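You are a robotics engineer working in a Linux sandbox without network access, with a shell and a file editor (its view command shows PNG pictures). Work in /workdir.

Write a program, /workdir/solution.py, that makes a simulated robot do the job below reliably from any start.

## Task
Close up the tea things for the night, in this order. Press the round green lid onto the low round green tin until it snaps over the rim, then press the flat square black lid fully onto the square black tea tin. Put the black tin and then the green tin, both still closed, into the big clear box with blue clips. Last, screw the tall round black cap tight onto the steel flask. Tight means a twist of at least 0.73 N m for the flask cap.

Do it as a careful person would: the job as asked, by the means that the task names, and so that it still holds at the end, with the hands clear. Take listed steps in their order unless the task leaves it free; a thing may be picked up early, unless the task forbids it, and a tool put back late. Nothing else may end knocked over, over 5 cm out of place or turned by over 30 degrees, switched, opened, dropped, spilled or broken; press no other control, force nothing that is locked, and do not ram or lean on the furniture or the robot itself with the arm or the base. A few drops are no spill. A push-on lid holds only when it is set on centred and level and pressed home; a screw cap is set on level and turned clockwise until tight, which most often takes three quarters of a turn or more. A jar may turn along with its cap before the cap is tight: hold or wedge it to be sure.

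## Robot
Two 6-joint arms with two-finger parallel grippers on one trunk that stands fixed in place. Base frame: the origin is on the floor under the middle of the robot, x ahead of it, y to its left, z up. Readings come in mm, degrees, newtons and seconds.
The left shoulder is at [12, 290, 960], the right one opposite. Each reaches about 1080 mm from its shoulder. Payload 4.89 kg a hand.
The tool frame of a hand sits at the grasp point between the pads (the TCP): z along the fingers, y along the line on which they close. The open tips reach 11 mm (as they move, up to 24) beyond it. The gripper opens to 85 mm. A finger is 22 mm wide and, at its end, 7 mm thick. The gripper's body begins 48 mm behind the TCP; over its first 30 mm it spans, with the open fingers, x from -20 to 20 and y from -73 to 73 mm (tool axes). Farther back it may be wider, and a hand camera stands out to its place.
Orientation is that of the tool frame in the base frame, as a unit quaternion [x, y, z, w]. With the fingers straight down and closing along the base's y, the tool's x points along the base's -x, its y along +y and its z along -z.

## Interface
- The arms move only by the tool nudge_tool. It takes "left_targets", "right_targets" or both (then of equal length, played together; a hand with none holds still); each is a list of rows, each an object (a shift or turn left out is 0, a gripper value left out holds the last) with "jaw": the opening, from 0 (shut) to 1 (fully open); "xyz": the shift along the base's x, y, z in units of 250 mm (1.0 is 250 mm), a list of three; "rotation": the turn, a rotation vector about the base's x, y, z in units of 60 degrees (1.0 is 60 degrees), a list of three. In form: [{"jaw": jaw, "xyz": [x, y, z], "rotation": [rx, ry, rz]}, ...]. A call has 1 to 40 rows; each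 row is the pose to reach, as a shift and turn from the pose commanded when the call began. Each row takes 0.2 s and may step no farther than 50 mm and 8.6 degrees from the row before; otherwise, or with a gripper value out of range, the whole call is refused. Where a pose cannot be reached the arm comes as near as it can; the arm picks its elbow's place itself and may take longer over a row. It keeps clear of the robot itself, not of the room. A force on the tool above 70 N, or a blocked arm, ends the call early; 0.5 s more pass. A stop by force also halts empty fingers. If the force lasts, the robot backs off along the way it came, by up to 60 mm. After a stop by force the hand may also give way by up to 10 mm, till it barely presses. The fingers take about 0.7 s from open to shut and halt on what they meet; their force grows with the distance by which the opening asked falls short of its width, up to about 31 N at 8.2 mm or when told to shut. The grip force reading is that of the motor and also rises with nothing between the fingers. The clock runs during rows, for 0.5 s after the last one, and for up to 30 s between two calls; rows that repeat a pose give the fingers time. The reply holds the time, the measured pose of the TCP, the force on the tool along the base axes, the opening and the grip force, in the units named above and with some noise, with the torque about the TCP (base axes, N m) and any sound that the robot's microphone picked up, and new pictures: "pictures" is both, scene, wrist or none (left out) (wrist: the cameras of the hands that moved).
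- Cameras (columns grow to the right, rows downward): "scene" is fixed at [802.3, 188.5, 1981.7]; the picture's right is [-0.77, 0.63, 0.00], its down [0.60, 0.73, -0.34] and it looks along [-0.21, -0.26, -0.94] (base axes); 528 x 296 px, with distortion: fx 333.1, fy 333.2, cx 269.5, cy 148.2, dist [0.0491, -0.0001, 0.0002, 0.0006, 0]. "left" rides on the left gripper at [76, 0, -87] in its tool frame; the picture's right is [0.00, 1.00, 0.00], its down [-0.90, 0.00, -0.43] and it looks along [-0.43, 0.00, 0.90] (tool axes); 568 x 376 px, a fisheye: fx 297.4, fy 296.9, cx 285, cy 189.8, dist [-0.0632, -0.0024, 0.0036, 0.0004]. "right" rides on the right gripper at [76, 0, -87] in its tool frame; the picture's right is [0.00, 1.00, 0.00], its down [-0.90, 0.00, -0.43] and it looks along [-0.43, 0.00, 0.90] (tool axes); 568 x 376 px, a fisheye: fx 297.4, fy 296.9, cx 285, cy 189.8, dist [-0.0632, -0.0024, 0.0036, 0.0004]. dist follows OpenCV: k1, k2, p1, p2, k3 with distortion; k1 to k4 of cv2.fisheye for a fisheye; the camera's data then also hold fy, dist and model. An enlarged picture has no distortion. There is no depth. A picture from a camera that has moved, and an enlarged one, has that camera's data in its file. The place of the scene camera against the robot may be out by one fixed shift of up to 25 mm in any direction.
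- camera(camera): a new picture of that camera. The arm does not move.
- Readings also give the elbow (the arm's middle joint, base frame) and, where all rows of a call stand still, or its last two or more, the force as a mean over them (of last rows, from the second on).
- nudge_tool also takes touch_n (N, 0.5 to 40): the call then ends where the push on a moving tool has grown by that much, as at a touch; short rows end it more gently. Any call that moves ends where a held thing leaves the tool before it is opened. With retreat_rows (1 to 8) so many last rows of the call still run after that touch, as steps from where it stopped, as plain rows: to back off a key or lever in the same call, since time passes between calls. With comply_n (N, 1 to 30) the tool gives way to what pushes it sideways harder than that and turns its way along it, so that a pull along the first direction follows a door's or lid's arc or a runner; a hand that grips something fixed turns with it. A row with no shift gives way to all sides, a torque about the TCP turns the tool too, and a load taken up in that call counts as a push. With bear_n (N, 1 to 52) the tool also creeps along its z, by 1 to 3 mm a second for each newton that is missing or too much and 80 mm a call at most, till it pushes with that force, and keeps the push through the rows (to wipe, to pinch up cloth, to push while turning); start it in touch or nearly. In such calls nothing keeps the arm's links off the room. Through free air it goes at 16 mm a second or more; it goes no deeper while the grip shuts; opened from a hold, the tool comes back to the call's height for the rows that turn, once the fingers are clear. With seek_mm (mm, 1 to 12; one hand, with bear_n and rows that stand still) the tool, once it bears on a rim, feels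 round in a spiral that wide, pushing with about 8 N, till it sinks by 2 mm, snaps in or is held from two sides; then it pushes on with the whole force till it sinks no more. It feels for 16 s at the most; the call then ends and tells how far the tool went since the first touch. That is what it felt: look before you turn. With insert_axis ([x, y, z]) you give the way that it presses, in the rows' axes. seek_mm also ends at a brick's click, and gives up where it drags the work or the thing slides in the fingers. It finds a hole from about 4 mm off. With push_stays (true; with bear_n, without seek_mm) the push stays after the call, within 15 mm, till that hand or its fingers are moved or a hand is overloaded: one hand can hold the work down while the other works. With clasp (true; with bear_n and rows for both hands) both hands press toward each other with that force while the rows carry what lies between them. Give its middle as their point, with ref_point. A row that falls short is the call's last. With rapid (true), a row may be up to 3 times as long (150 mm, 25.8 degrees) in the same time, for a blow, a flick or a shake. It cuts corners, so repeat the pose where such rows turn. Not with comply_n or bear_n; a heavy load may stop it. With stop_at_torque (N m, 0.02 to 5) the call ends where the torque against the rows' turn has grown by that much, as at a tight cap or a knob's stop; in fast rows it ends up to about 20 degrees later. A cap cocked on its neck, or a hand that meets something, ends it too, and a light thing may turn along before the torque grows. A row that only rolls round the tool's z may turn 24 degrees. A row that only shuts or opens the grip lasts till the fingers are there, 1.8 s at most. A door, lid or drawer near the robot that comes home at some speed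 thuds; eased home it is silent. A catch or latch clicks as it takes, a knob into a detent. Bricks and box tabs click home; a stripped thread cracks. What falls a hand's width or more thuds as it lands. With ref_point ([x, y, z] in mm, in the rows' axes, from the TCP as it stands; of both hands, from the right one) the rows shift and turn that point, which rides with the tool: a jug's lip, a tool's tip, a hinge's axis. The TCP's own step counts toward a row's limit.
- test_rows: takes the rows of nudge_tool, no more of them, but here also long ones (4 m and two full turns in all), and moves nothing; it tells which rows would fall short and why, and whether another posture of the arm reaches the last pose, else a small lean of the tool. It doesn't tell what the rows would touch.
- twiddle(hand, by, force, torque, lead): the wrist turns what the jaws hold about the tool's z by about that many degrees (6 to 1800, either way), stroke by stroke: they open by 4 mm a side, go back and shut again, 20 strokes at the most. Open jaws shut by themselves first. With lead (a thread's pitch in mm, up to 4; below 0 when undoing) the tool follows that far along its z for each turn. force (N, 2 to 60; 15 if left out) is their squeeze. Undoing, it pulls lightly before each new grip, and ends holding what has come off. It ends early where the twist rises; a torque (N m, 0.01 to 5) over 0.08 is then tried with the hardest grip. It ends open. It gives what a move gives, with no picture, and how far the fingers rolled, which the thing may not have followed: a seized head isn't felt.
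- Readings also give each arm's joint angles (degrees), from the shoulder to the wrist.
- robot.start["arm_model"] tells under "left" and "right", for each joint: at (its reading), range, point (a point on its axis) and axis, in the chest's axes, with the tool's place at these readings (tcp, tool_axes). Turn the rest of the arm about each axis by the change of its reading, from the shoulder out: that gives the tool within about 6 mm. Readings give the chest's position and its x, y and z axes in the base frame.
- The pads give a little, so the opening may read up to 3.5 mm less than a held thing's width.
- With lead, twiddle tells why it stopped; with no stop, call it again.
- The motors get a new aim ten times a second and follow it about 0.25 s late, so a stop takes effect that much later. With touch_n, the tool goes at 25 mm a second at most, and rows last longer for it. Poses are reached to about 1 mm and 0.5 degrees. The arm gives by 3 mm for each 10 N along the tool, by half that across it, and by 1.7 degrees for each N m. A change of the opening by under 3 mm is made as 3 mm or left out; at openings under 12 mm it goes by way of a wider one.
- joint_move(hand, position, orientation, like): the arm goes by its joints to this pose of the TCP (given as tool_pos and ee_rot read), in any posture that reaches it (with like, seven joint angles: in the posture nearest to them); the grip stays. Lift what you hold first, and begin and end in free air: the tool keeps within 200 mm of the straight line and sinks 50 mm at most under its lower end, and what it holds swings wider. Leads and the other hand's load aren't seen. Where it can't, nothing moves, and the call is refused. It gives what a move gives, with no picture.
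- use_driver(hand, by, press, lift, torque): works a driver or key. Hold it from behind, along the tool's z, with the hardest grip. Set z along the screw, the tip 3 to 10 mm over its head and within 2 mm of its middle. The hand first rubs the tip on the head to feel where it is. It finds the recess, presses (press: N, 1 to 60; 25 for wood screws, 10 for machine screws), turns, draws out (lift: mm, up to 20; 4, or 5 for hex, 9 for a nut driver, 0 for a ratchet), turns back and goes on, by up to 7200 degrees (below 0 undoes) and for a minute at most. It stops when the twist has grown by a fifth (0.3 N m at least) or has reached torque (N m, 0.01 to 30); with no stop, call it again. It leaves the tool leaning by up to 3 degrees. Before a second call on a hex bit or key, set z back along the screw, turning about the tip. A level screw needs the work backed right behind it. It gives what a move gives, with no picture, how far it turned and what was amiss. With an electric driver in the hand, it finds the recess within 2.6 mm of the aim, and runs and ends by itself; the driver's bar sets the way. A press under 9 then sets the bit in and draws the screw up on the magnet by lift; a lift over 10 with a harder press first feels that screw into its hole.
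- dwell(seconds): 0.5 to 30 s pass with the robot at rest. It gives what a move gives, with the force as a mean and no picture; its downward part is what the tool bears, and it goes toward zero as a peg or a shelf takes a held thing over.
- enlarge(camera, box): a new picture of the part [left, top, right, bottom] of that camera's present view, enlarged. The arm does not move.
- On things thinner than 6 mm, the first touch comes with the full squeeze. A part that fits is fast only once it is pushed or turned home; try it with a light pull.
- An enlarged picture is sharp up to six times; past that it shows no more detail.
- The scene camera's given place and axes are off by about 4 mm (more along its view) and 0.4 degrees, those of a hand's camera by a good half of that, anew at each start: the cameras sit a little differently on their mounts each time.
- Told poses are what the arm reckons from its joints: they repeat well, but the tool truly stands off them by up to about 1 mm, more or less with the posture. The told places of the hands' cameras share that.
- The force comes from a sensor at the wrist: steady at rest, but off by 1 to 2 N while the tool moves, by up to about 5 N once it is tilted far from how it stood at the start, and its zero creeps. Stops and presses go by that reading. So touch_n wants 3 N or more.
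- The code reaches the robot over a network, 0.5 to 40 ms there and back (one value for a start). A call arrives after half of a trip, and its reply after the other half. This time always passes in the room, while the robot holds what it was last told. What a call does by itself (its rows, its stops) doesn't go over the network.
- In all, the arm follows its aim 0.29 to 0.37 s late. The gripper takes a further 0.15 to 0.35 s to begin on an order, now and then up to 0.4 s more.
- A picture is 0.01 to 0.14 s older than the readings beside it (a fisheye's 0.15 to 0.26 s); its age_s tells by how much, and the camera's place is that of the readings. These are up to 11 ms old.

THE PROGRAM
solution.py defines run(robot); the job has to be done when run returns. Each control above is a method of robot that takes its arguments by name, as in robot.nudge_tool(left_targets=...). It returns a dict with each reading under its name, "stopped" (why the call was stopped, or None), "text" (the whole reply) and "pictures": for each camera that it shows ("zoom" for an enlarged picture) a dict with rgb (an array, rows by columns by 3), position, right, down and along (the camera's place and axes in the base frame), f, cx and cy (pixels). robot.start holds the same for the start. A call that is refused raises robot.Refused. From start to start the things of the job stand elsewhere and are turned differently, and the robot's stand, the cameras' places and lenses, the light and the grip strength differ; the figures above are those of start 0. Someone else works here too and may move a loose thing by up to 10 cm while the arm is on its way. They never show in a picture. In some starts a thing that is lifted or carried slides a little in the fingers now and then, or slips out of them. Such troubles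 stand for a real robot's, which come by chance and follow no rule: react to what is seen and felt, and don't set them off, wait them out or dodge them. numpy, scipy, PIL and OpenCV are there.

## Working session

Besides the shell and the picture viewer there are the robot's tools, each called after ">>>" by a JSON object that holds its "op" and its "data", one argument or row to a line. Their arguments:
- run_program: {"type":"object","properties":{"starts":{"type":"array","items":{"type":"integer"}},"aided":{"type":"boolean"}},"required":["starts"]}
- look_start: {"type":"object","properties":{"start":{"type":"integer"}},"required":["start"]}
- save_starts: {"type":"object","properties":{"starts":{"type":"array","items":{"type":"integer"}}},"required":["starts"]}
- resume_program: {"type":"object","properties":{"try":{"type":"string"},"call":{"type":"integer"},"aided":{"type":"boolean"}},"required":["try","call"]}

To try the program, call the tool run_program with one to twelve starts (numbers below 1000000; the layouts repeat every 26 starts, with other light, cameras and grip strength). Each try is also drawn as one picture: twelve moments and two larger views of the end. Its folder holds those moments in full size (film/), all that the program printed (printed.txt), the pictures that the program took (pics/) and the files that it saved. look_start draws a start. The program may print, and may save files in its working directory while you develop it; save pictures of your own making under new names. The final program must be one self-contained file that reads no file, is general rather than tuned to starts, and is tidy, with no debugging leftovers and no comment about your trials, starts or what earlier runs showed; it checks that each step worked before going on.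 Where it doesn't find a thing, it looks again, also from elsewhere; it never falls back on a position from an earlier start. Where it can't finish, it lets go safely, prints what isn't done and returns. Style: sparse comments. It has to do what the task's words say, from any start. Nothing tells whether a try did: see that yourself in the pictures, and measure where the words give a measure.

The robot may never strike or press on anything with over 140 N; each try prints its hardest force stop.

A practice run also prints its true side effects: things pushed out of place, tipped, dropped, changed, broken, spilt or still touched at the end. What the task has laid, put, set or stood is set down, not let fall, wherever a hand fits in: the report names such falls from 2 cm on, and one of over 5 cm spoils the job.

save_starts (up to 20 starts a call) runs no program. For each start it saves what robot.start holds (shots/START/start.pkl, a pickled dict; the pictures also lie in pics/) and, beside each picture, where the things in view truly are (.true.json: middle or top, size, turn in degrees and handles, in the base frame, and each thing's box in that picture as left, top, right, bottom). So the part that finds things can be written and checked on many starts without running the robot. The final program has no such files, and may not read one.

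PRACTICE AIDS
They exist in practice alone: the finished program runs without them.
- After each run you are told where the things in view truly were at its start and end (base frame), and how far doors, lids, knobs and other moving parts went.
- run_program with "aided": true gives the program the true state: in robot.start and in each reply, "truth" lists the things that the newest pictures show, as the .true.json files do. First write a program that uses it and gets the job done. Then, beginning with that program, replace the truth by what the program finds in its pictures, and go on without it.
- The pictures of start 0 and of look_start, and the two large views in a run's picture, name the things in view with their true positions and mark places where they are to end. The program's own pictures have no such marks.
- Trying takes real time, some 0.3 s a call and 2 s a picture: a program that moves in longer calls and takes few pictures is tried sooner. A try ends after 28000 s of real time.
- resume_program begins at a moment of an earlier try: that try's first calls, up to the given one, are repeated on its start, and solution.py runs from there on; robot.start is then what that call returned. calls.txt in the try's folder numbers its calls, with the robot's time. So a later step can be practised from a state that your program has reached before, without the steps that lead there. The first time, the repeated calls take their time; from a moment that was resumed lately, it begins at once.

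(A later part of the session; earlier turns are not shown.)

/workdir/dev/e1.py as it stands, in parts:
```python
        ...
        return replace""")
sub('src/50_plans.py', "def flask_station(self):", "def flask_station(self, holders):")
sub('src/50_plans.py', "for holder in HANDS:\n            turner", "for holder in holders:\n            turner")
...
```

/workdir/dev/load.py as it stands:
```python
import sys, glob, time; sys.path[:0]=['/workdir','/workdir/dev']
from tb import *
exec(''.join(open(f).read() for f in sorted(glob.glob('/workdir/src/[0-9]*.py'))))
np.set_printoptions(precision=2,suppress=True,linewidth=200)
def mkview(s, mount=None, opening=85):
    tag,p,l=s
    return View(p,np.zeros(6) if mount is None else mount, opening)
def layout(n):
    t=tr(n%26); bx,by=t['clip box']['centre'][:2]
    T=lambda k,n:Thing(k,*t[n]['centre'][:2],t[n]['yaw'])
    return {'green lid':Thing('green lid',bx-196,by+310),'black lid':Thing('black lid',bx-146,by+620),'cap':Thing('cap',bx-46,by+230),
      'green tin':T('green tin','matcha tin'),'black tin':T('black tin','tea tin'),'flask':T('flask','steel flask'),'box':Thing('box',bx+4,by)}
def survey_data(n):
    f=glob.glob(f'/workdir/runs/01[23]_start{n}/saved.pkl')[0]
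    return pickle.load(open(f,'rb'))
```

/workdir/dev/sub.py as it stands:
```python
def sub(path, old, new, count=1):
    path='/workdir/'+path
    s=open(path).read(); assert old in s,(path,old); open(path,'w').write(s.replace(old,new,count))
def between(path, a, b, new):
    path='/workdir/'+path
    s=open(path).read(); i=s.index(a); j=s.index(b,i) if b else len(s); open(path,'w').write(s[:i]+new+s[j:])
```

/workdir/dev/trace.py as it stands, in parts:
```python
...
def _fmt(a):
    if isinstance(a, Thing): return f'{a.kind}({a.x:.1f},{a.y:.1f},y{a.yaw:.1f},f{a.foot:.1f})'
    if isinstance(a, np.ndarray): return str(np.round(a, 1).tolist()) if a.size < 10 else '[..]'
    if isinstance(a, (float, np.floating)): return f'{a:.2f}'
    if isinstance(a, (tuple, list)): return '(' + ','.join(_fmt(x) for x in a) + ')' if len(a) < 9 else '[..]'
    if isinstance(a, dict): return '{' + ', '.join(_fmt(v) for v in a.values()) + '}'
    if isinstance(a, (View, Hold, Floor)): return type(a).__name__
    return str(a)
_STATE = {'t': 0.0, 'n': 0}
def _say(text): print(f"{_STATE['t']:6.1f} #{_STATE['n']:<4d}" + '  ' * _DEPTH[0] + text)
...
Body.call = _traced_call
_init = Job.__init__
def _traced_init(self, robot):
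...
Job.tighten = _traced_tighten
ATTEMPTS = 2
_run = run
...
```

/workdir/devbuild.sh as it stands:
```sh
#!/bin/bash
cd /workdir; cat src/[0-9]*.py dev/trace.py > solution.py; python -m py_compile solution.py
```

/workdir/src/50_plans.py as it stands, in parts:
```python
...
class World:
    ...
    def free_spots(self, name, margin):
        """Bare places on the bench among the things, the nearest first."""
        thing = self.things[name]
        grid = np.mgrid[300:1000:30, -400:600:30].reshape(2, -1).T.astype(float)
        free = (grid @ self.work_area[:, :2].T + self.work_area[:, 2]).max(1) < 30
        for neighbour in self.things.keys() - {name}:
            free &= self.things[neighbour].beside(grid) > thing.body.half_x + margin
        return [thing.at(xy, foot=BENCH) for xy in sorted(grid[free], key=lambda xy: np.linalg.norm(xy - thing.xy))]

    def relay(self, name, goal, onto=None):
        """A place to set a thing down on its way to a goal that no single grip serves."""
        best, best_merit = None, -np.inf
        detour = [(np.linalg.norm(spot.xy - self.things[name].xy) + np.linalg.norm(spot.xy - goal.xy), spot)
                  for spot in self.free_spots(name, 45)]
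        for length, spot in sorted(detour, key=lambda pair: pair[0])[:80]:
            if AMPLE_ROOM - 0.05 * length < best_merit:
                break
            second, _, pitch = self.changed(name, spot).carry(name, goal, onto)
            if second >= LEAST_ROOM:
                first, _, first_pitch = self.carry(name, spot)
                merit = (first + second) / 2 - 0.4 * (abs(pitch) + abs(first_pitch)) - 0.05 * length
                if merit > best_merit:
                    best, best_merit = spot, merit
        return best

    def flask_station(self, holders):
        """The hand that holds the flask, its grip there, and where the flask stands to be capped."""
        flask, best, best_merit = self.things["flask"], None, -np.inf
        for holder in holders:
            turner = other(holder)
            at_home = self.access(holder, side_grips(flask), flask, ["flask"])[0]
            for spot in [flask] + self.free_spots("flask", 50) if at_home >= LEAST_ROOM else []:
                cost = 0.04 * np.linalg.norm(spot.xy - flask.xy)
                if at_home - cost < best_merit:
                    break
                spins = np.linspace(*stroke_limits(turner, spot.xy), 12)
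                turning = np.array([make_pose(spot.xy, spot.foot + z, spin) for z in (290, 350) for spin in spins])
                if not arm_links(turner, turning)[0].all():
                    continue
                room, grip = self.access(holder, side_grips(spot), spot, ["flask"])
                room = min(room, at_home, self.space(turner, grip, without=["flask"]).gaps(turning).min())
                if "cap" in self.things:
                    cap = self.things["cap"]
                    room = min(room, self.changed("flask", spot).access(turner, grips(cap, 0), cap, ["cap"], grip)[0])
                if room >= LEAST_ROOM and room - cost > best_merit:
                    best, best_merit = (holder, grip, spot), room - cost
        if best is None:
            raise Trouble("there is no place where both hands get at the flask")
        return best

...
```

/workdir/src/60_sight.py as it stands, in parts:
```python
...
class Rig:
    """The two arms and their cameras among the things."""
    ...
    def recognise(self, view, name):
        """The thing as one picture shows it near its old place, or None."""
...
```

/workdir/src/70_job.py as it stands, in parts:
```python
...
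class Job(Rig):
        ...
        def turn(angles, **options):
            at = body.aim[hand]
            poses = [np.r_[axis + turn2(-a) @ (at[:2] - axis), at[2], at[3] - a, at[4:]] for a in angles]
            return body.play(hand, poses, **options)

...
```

View /workdir/pics/a.png

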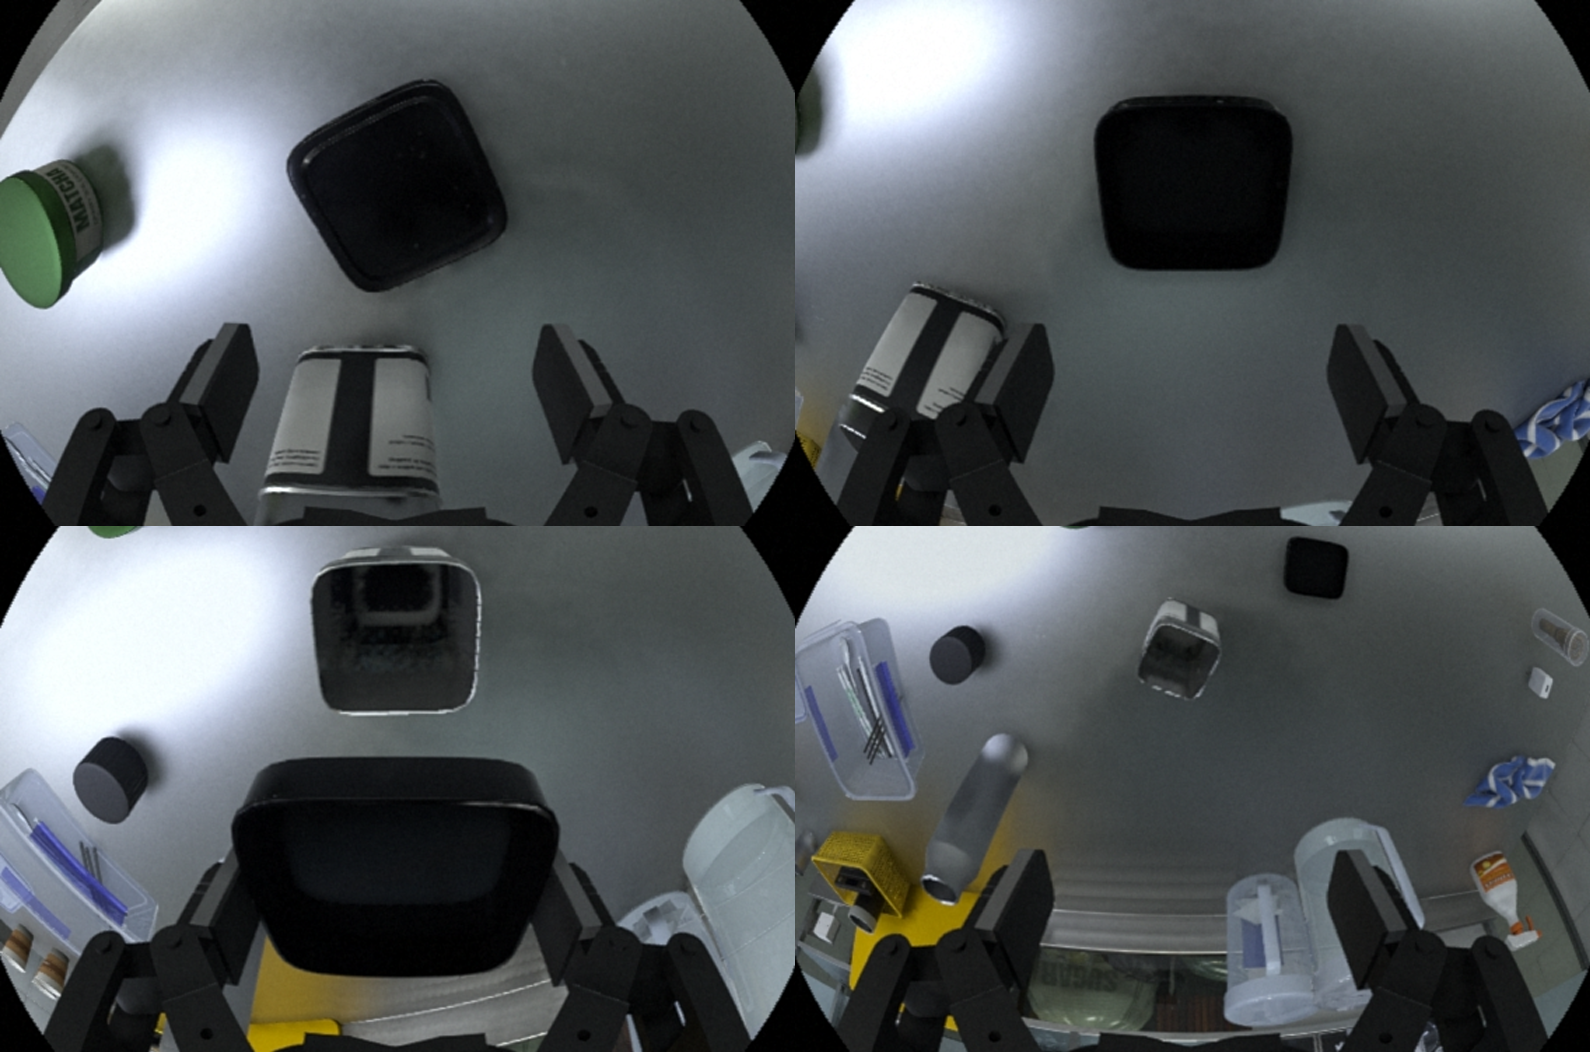

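```bash
cd /workdir/dev && cat > e3.py <<'EOF'
from sub import *
sub('src/50_plans.py', "for z in (290, 350) for spin", "for z in (290, 385) for spin")
sub('dev/trace.py', "    return str(a)\n", "    return 'f' if callable(a) else str(a)\n")
EOF
python e3.py && cd .. && ./devbuild.sh && cd dev && timeout 560 python t10.py | sed 's/.*| flask/flask/' | cut -c1-330
```

```text
flask left 21 (939,-90)->(660,-10) spin -23->-23 look 142,-36 climb 18 legs 17 4s
flask left 21 (837,8)->(600,50) spin -22->-23 look -142,-36 climb 18 legs 12 4s
flask left 21 (992,124)->(600,80) spin -8->-22 look 127,-36 climb 18 legs 20 3s
flask left 21 (994,52)->(600,20) spin -15->-22 look 135,-36 climb 18 legs 19 4s
flask left 21 (916,-68)->(600,80) spin -23->-22 look 128,-36 climb 18 legs 17 3s
flask left 21 (982,-71)->(630,20) spin -23->-22 look 128,-48 climb 18 legs 18 3s
flask left 21 (898,214)->(600,80) spin -7->-22 look 112,-24 climb 18 legs 16 4s
7 BAD | green lid l0:25 | black lid l0:25 | black tin r12:10 [-88.  45.] | green tin r0:12 [  8. -24.] there is no place where both hands get at the flask 3s
flask left 21 (928,-121)->(660,-10) spin -22->-23 look 143,-36 climb 18 legs 17 12s
flask left 21 (885,27)->(600,80) spin -15->-22 look 105,-36 climb 18 legs 15 3s
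flask left 21 (935,11)->(600,80) spin -15->-22 look 120,-36 climb 18 legs 17 3s
flask left 21 (873,194)->(600,80) spin -8->-22 look 98,-36 climb 18 legs 15 4s
flask left 21 (710,145)->(570,110) spin -15->-15 look -15,0 climb 18 legs 8 4s
flask left 21 (743,185)->(600,80) spin -8->-22 look -8,0 climb 18 legs 10 10s
flask left 21 (643,230)->(570,110) spin -8->-15 look -8,0 climb 18 legs 8 4s
flask left 21 (979,9)->(630,20) spin -15->-22 look 135,-36 climb 18 legs 17 3s
flask left 21 (1005,234)->(630,20) spin -0->-22 look 135,-36 climb 18 legs 21 2s
flask left 21 (817,-177)->(690,-70) spin -30->-30 look 105,-36 climb 18 legs 9 2s
flask left 21 (755,59)->(630,20) spin -15->-22 look -15,12 climb 18 legs 8 7s
flask left 21 (983,-21)->(630,20) spin -15->-22 look 150,-36 climb 18 legs 18 3s
```

```bash
cd /workdir/dev && cat > e3.py <<'EOF'
from sub import *
sub('src/50_plans.py', "for z in (290, 385) for spin", "for z in (290, 372) for spin")
sub('src/50_plans.py', "np.mgrid[300:1000:30, -400:600:30]", "np.mgrid[300:1000:20, -400:600:20]")
sub('src/50_plans.py', "key=lambda pair: pair[0])[:80]", "key=lambda pair: pair[0])[:180:2]")
sub('dev/trace.py', "ATTEMPTS = 2", "ATTEMPTS = 3")
EOF
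python e3.py && cd .. && ./devbuild.sh && cd dev && timeout 560 python t10.py | sed 's/| green lid.*| black tin/black tin/; s/| green tin.*| flask/flask/' | cut -c1-230
```

```text
0  black tin r24:10 [-88.  45.] flask left 21 (939,-90)->(660,-20) spin -23->-22 look 142,-36 climb 18 legs 17 4s
1  black tin l24:10 [-88.  45.] flask left 21 (837,8)->(620,60) spin -22->-22 look -142,-36 climb 18 legs 12 5s
2  black tin l24:10 [-88.  45.] flask left 21 (992,124)->(620,60) spin -8->-22 look 127,-36 climb 18 legs 19 2s
3  black tin l24:10 [-88.  45.] flask left 21 (994,52)->(620,40) spin -15->-22 look 135,-36 climb 18 legs 19 6s
4  black tin l0:10 [-88.  45.] flask left 21 (916,-68)->(600,80) spin -23->-22 look 128,-36 climb 18 legs 17 5s
5  black tin r0:10 [-88.  45.] flask left 21 (982,-71)->(660,20) spin -23->-22 look 128,-48 climb 18 legs 17 4s
6  black tin l36:10 [-88.  45.] flask left 21 (898,214)->(660,20) spin -7->-22 look 112,-24 climb 18 legs 16 6s
7  black tin r12:10 [-88.  45.] flask left 21 (917,88)->(640,40) spin -15->-23 look 105,-36 climb 18 legs 17 4s
8  black tin l24:25 (820,0) r0:10 [-88.  45.] flask left 21 (928,-121)->(660,-20) spin -22->-22 look 143,-36 climb 18 legs 18 13s
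9  black tin l0:10 [-88.  45.] flask left 21 (885,27)->(600,80) spin -15->-22 look 105,-36 climb 18 legs 15 4s
10  black tin l0:10 [-88.  45.] flask left 21 (935,11)->(600,80) spin -15->-22 look 120,-36 climb 18 legs 17 4s
11  black tin l24:10 [-88.  45.] flask left 21 (873,194)->(620,60) spin -8->-22 look 98,-36 climb 18 legs 15 5s
12  black tin l12:10 [-88.  45.] flask left 21 (710,145)->(580,100) spin -15->-15 look -15,0 climb 18 legs 8 5s
13  black tin l0:25 (640,100) r0:10 [-88.  45.] flask left 21 (743,185)->(600,80) spin -8->-22 look -8,0 climb 18 legs 10 12s
14  black tin l12:10 [-88.  45.] flask left 21 (643,230)->(560,120) spin -8->-15 look -8,0 climb 18 legs 8 7s
15  black tin l24:10 [-88.  45.] flask left 21 (979,9)->(660,20) spin -15->-22 look 135,-36 climb 18 legs 16 5s
16  black tin l36:10 [-88.  45.] flask left 21 (1005,234)->(660,20) spin -0->-22 look 135,-36 climb 18 legs 20 3s
17  black tin l12:10 [-88.  45.] flask left 21 (817,-177)->(720,-80) spin -30->-30 look 105,-36 climb 18 legs 8 3s
18 BAD black tin NOROUTE[861.0, 120.0, 981.0, -156.0, 0.0, 0.0][660.0, -40.0, 976.0, -66.0, 0.0, 0.0] l0:12 (660,-40) r0:10 [-88.  45.] flask left 21 (755,59)->(660,20) spin -15->-22 look -15,12 climb 18 legs 6 8s
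19  black tin r0:10 [-88.  45.] flask left 21 (983,-21)->(660,20) spin -15->-22 look 150,-36 climb 18 legs 16 5s
```

>>> {"op": "run_program", "data": {
  "starts": [17,1,2,4,5,6,7,9],
  "aided": true
}}

```text
start 17: the program ran to its end; ended at 499 s after 239 calls; force stops 0; side effects: none; picture: runs/020_start17/film.png
truly, at the start (base frame, mm): matcha tin middle [369.0, 146.0, 872.0], turned -10.0 degrees; tea tin middle [788.0, 303.0, 906.0], turned 144.0 degrees; clip box middle [546.0, -350.0, 900.0], turned -90.0 degrees; steel flask middle [817.0, -177.0, 990.0], turned 137.0 degrees; left box clip middle [550.0, -237.0, 922.0], turned to 196.7 degrees (shut 0.0, open 198.0); flask cap middle [500.0, -120.0, 873.0], turned -90.0 degrees; matcha tin lid middle [350.0, -40.0, 856.0], turned -90.0 degrees; paper-wrapped straw middle [572.0, -349.0, 857.0], turned 0.0 degrees; china spoon middle [478.0, -386.0, 859.0], turned 178.0 degrees
truly, at the end (base frame, mm): matcha tin middle [554.0, -373.0, 883.0], turned 50.0 degrees; tea tin middle [461.0, -306.0, 910.0], turned 90.0 degrees; clip box middle [546.0, -350.0, 900.0], turned -90.0 degrees; steel flask middle [817.0, -177.0, 990.0], turned 135.0 degrees; whisk tube lid middle [400.0, 800.0, 949.0], turned -90.0 degrees; lid middle [461.0, -305.0, 962.0], turned 180.0 degrees; right box clip middle [550.0, -464.0, 922.0], turned to 196.7 degrees (shut 0.0, open 198.0); bamboo whisk middle [400.0, 800.0, 902.0], turned -90.0 degrees; whisk tube middle [400.0, 800.0, 901.0], turned -90.0 degrees
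truly, parts that move: left box clip turns from 0 (shut) to 198 (open) degrees: 196.7 at the start, 196.7 to 196.7 on the way, 196.7 at the end; right box clip turns from 0 (shut) to 198 (open) degrees: 196.7 at the start, 196.7 to 196.7 on the way, 196.7 at the end; middle bench drawer slides from 0 (shut) to 340 (open) mm: 0 at the start, 0 to 0 on the way, 0 at the end
[499s #239] Done.
[499s #239] cpu 32s pictures 39

start 1: the program ran to its end; ended at 514 s after 250 calls; force stops 0; side effects: none; picture: runs/020_start1/film.png
truly, at the start (base frame, mm): matcha tin middle [516.0, 189.0, 872.0], turned -163.0 degrees; tea tin middle [773.0, 457.0, 906.0], turned -29.0 degrees; clip box middle [696.0, -300.0, 900.0], turned -90.0 degrees; steel flask middle [837.0, 8.0, 990.0], turned 176.0 degrees; lid middle [550.0, 320.0, 859.0], turned -90.0 degrees; matcha tin lid middle [500.0, 10.0, 856.0], turned -90.0 degrees
truly, at the end (base frame, mm): matcha tin middle [703.0, -326.0, 883.0], turned -102.0 degrees; tea tin middle [611.0, -255.0, 910.0], turned -89.0 degrees; clip box middle [696.0, -300.0, 900.0], turned -90.0 degrees; steel flask middle [838.0, 7.0, 990.0], turned 172.0 degrees
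truly, parts that move: left box clip turns from 0 (shut) to 198 (open) degrees: 196.7 at the start, 196.7 to 196.7 on the way, 196.7 at the end; right box clip turns from 0 (shut) to 198 (open) degrees: 196.7 at the start, 196.7 to 196.7 on the way, 196.7 at the end; middle bench drawer slides from 0 (shut) to 340 (open) mm: 0 at the start, 0 to 0 on the way, 0 at the end; left bench drawer slides from 0 (shut) to 340 (open) mm: 0 at the start, 0 to 0 on the way, 0 at the end
[514s #250] Done.
[514s #250] cpu 35s pictures 39

start 2: the program ran to its end; ended at 549 s after 280 calls; force stops 0; side effects: none; picture: runs/020_start2/film.png
truly, at the start (base frame, mm): matcha tin middle [588.0, 125.0, 872.0], turned 170.0 degrees; tea tin middle [734.0, 266.0, 906.0], turned 30.0 degrees; clip box middle [746.0, -300.0, 900.0], turned -90.0 degrees; steel flask middle [992.0, 124.0, 990.0], turned 136.0 degrees
truly, at the end (base frame, mm): matcha tin middle [756.0, -323.0, 883.0], turned -116.0 degrees; tea tin middle [662.0, -255.0, 910.0], turned -90.0 degrees; clip box middle [746.0, -300.0, 900.0], turned -90.0 degrees; steel flask middle [997.0, 124.0, 990.0], turned 128.0 degrees
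truly, parts that move: left box clip turns from 0 (shut) to 198 (open) degrees: 196.7 at the start, 196.7 to 196.7 on the way, 196.7 at the end; right box clip turns from 0 (shut) to 198 (open) degrees: 196.7 at the start, 196.7 to 196.7 on the way, 196.7 at the end
[549s #280] Done.
[549s #280] cpu 32s pictures 39

start 4: the program ran to its end; ended at 550 s after 281 calls; force stops 0; side effects: none; picture: runs/020_start4/film.png
truly, at the start (base frame, mm): matcha tin middle [568.0, 69.0, 872.0], turned 169.0 degrees; tea tin middle [785.0, 203.0, 906.0], turned 172.0 degrees; clip box middle [596.0, -300.0, 900.0], turned -90.0 degrees; steel flask middle [916.0, -68.0, 990.0], turned 98.0 degrees; left box clip middle [600.0, -187.0, 922.0], turned to 196.7 degrees (shut 0.0, open 198.0); flask cap middle [550.0, -70.0, 873.0], turned -90.0 degrees; matcha tin lid middle [400.0, 10.0, 856.0], turned -90.0 degrees; lid middle [450.0, 320.0, 859.0], turned -90.0 degrees; china spoon middle [528.0, -336.0, 859.0], turned 178.0 degrees; right box clip middle [600.0, -414.0, 922.0], turned to 196.7 degrees (shut 0.0, open 198.0); paper-wrapped straw middle [622.0, -299.0, 857.0], turned 0.0 degrees
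truly, at the end (base frame, mm): matcha tin middle [608.0, -325.0, 883.0], turned -116.0 degrees; tea tin middle [511.0, -256.0, 910.0], turned 90.0 degrees; clip box middle [596.0, -300.0, 900.0], turned -90.0 degrees; steel flask middle [917.0, -68.0, 990.0], turned 82.0 degrees; whisk tube lid middle [450.0, 850.0, 949.0], turned -90.0 degrees
truly, parts that move: left box clip turns from 0 (shut) to 198 (open) degrees: 196.7 at the start, 196.7 to 196.7 on the way, 196.7 at the end; right box clip turns from 0 (shut) to 198 (open) degrees: 196.7 at the start, 196.7 to 196.7 on the way, 196.7 at the end
[550s #281] Done.
[550s #281] cpu 35s pictures 39

start 5: the program ran to its end; ended at 631 s after 315 calls; force stops 0; side effects: none; picture: runs/020_start5/film.png
truly, at the start (base frame, mm): matcha tin middle [608.0, 137.0, 872.0], turned -92.0 degrees; tea tin middle [603.0, -2.0, 906.0], turned 57.0 degrees; clip box middle [646.0, -350.0, 900.0], turned -90.0 degrees; steel flask middle [982.0, -71.0, 990.0], turned 55.0 degrees
truly, at the end (base frame, mm): matcha tin middle [655.0, -375.0, 883.0], turned -17.0 degrees; tea tin middle [563.0, -305.0, 910.0], turned 90.0 degrees; clip box middle [646.0, -350.0, 900.0], turned -90.0 degrees; steel flask middle [985.0, -74.0, 990.0], turned 53.0 degrees; whisk tube lid middle [500.0, 800.0, 949.0], turned -90.0 degrees
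truly, parts that move: left box clip turns from 0 (shut) to 198 (open) degrees: 196.7 at the start, 196.7 to 196.7 on the way, 196.7 at the end; right box clip turns from 0 (shut) to 198 (open) degrees: 196.7 at the start, 196.7 to 196.7 on the way, 196.7 at the end
[631s #315] Done.
[631s #315] cpu 35s pictures 45

start 6: the program ran to its end; ended at 522 s after 266 calls; force stops 0; side effects: none; picture: runs/020_start6/film.png
truly, at the start (base frame, mm): matcha tin middle [504.0, 119.0, 872.0], turned -180.0 degrees; tea tin middle [770.0, 270.0, 906.0], turned 170.0 degrees; clip box middle [796.0, -300.0, 900.0], turned -90.0 degrees; steel flask middle [898.0, 214.0, 990.0], turned 10.0 degrees
truly, at the end (base frame, mm): matcha tin middle [801.0, -322.0, 883.0], turned -119.0 degrees; tea tin middle [711.0, -255.0, 910.0], turned 0.0 degrees; clip box middle [796.0, -300.0, 900.0], turned -90.0 degrees; steel flask middle [899.0, 212.0, 990.0], turned 8.0 degrees
truly, parts that move: left box clip turns from 0 (shut) to 198 (open) degrees: 196.7 at the start, 196.7 to 196.7 on the way, 196.7 at the end; right box clip turns from 0 (shut) to 198 (open) degrees: 196.7 at the start, 196.7 to 196.7 on the way, 196.7 at the end; middle bench drawer slides from 0 (shut) to 340 (open) mm: 0 at the start, 0 to 0 on the way, 0 at the end; left bench drawer slides from 0 (shut) to 340 (open) mm: 0 at the start, 0 to 0 on the way, 0 at the end
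[522s #266] Done.
[522s #266] cpu 36s pictures 39

start 7: the program ran to its end; ended at 520 s after 266 calls; force stops 0; side effects: none; picture: runs/020_start7/film.png
truly, at the start (base frame, mm): matcha tin middle [644.0, 205.0, 872.0], turned -116.0 degrees; tea tin middle [777.0, 102.0, 906.0], turned -28.0 degrees; clip box middle [846.0, -250.0, 900.0], turned -90.0 degrees; steel flask middle [917.0, 88.0, 990.0], turned 60.0 degrees
truly, at the end (base frame, mm): matcha tin middle [857.0, -275.0, 883.0], turned 154.0 degrees; tea tin middle [761.0, -204.0, 910.0], turned 0.0 degrees; clip box middle [846.0, -250.0, 900.0], turned -90.0 degrees; steel flask middle [918.0, 87.0, 990.0], turned 59.0 degrees
truly, parts that move: left box clip turns from 0 (shut) to 198 (open) degrees: 196.7 at the start, 196.7 to 196.7 on the way, 196.7 at the end; right box clip turns from 0 (shut) to 198 (open) degrees: 196.7 at the start, 196.7 to 196.7 on the way, 196.7 at the end; middle bench drawer slides from 0 (shut) to 340 (open) mm: 0 at the start, 0 to 0 on the way, 0 at the end; left bench drawer slides from 0 (shut) to 340 (open) mm: 0 at the start, 0 to 0 on the way, 0 at the end
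[520s #266] Done.
[520s #266] cpu 34s pictures 41

start 9: the program ran to its end; ended at 517 s after 256 calls; force stops 0; side effects: none; picture: runs/020_start9/film.png
truly, at the start (base frame, mm): matcha tin middle [590.0, 214.0, 872.0], turned 123.0 degrees; tea tin middle [857.0, 186.0, 906.0], turned -143.0 degrees; clip box middle [596.0, -300.0, 900.0], turned -90.0 degrees; steel flask middle [885.0, 27.0, 990.0], turned -24.0 degrees; lid middle [450.0, 320.0, 859.0], turned -90.0 degrees; matcha tin lid middle [400.0, 10.0, 856.0], turned -90.0 degrees
truly, at the end (base frame, mm): matcha tin middle [608.0, -323.0, 883.0], turned -177.0 degrees; tea tin middle [512.0, -257.0, 910.0], turned -89.0 degrees; clip box middle [596.0, -300.0, 900.0], turned -90.0 degrees; steel flask middle [886.0, 25.0, 990.0], turned -31.0 degrees
truly, parts that move: left box clip turns from 0 (shut) to 198 (open) degrees: 196.7 at the start, 196.7 to 196.7 on the way, 196.7 at the end; right box clip turns from 0 (shut) to 198 (open) degrees: 196.7 at the start, 196.7 to 196.7 on the way, 196.7 at the end; middle bench drawer slides from 0 (shut) to 340 (open) mm: 0 at the start, 0 to 0 on the way, 0 at the end
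[517s #256] Done.
[517s #256] cpu 34s pictures 39
```

```bash
cd /workdir; for d in runs/020_*; do r=$(basename $d); echo "== $r: snaps $(grep -c snap $d/trace.txt); lower: $(grep 'lower ->' $d/trace.txt | awk '{print $NF}' | tr '\n' ' '); press: $(grep 'press ->' $d/trace.txt | awk '{print $NF}' | tr '\n' ' ')"; awk '/tighten right/{on=1} /put_flask_back/{on=0} on' $d/trace.txt | grep -o "Mz[-0-9.]*" | tr -d 'Mz' | tr '\n' ' '; echo " $(awk '/tighten right/{on=1} on' $d/trace.txt | grep -o ' g[0-9.]*' | head -1)"; grep -E "carry_flask -> False|grasp -> False|lift -> False|-> None" $d/trace.txt | cut -c1-100; done
```

```text
== 020_start1: snaps 2; lower: ; press: 
0.08 0.08 -0.42 0.43 0.75 0.78 0.98 0.0   g27.1
== 020_start17: snaps 2; lower: ; press: 
0.09 0.08 -0.5 0.45 0.62 0.75 0.79 0.99 0.02   g21.3
== 020_start2: snaps 2; lower: ; press: 
0.08 0.08 -0.5 0.42 0.58 0.48 0.24 0.7 0.81 0.98 0.0   g39.7
== 020_start4: snaps 2; lower: ; press: 
0.07 0.07 -0.53 0.36 0.66 0.74 0.82 0.53 0.56 0.31 0.35 0.84 0.99 0.0   g26.8
== 020_start5: snaps 2; lower: ; press: 
0.05 0.05 -0.53 0.27 0.63 0.8 0.96 -0.03   g29.0
== 020_start6: snaps 2; lower: ; press: 
0.08 0.04 -0.42 0.43 0.57 0.73 0.85 0.99 -0.01   g28.3
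== 020_start7: snaps 2; lower: ; press: 
0.08 0.09 -0.48 0.39 0.69 0.84 1.01 0.0   g42.9
 238.3 #115   recognise View box -> None
== 020_start9: snaps 2; lower: ; press: 
0.07 0.07 -0.49 0.38 0.4 0.46 0.68 0.77 0.93 1.03 -0.01   g26.6
```

View /workdir/runs/020_start4/film.png

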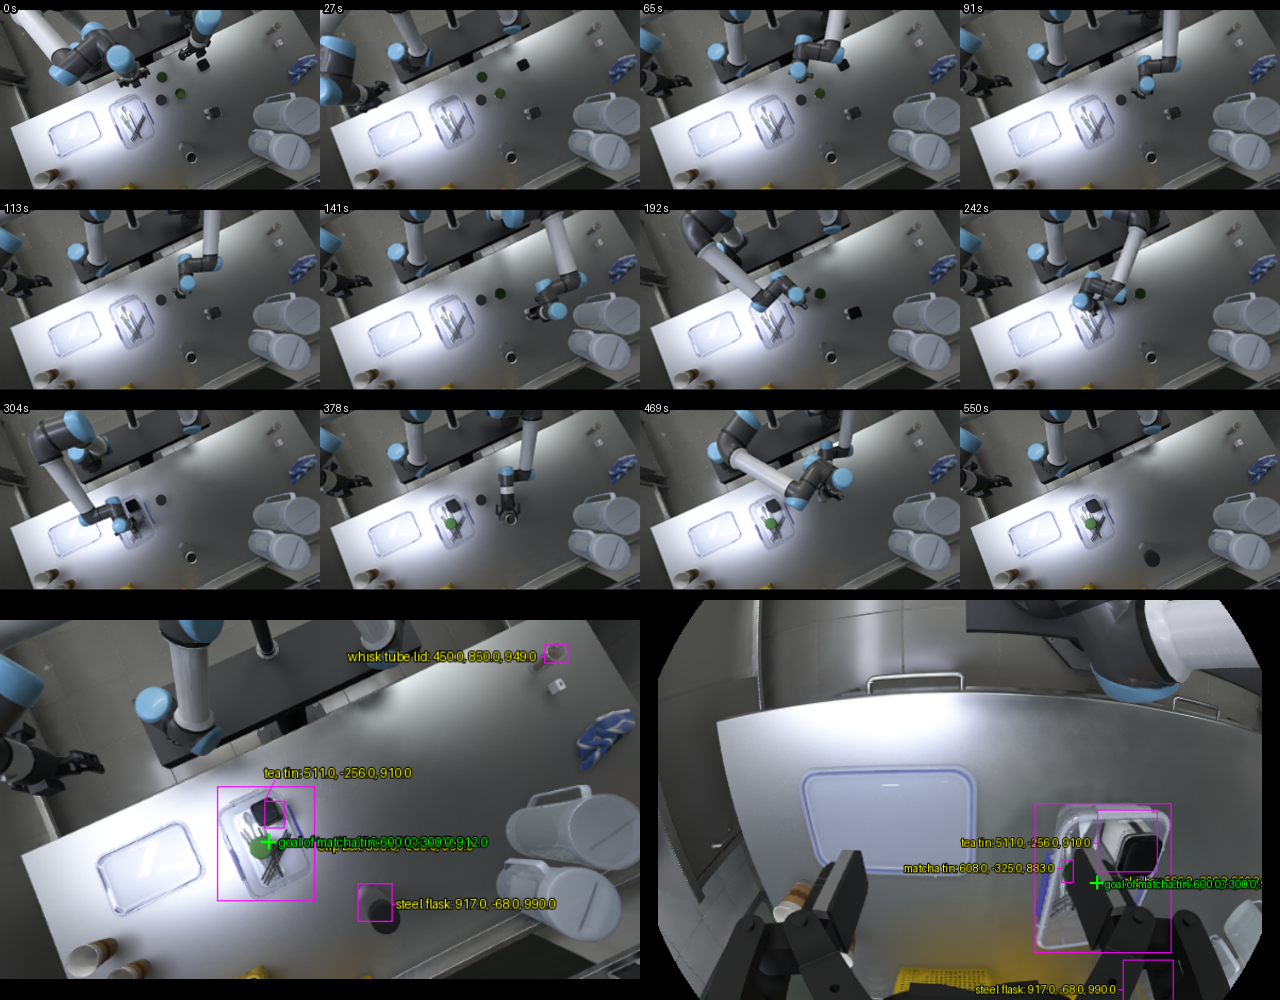

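```bash
cd /workdir && rm -rf src_old && cp -r src src_v1 && cat > dev/sum.sh <<'EOF'
#!/bin/bash
# one-line digest of each run of a batch
for d in /workdir/runs/$1_*; do t=$d/trace.txt
echo "== $(basename $d): snaps $(grep -c snap $t); lower $(grep -E 'lower +-> ' $t | awk '{printf "%.1f ", $NF}'); press $(grep -E 'press +-> ' $t | awk '{printf "%.1f ", $NF}'); Mz $(awk '/tighten (right|left)/{on=1} /put_flask_back/{on=0} on' $t | grep -o "Mz[-0-9.]*" | tr -d 'Mz' | sort -g | tail -1)"
grep -E "carry_flask +-> False|grasp +-> False|lift +-> False|recognise.*-> None|left the tool|thud|crack|Trouble|Not done|SLID|MOVED" $t | sed 's/  */ /g' | cut -c1-150 | head -${N:-8}
done
EOF
chmod +x dev/sum.sh && cd dev && cat > e4.py <<'EOF'
from sub import *
sub('dev/trace.py', "_init = Job.__init__", '''_check = Rig.check_hold
def _traced_check(hold, pose, view):
    before = hold.middle.copy(); _check(hold, pose, view)
    if np.linalg.norm(hold.middle - before) > 2.5: _say(f'SLID {hold.name} {_fmt(hold.middle - before)} tilt {np.degrees(np.arccos(min(1, hold.turn[:, 2] @ hold.as_gripped[0][:, 2]))):.1f}')
Rig.check_hold = staticmethod(_traced_check)
_rec = Rig.recognise
def _traced_rec(self, view, name):
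    r = _rec(self, view, name)
    if r is not None and np.linalg.norm(r.xy - self.things[name].xy) > 15: _say(f'MOVED {name} {np.linalg.norm(r.xy - self.things[name].xy):.0f}')
    return r
Rig.recognise = _traced_rec
_init = Job.__init__''')
EOF
python e4.py && cd .. && ./devbuild.sh && dev/sum.sh 020
```

```text
== 020_start1: snaps 2; lower 0.7 1.2 0.2 7.3 2.3 ; press -0.8 -0.8 ; Mz 0.98
== 020_start17: snaps 2; lower 1.2 0.5 0.3 7.4 2.6 ; press -0.8 0.2 ; Mz 0.99
== 020_start2: snaps 2; lower 0.7 1.3 0.4 7.1 2.7 ; press -0.2 -0.1 ; Mz 0.98
== 020_start4: snaps 2; lower 1.0 1.9 0.4 7.2 2.5 ; press 0.2 0.8 ; Mz 0.99
== 020_start5: snaps 2; lower 1.0 1.6 0.2 7.1 4.4 ; press 0.1 0.4 ; Mz 0.96
 337.4 #156 carry_flask -> False
 404.5 #192 carry_flask -> False
 441.8 #210 carry_flask -> False
== 020_start6: snaps 2; lower 1.2 1.3 0.4 7.2 2.3 ; press -0.6 -0.2 ; Mz 0.99
== 020_start7: snaps 2; lower 1.0 15.0 14.9 1.3 0.5 7.0 2.8 ; press 0.2 0.7 ; Mz 1.01
 238.3 #115 recognise View box -> None
== 020_start9: snaps 2; lower 1.2 1.1 1.0 7.1 2.5 ; press -0.4 -0.1 ; Mz 1.03
```

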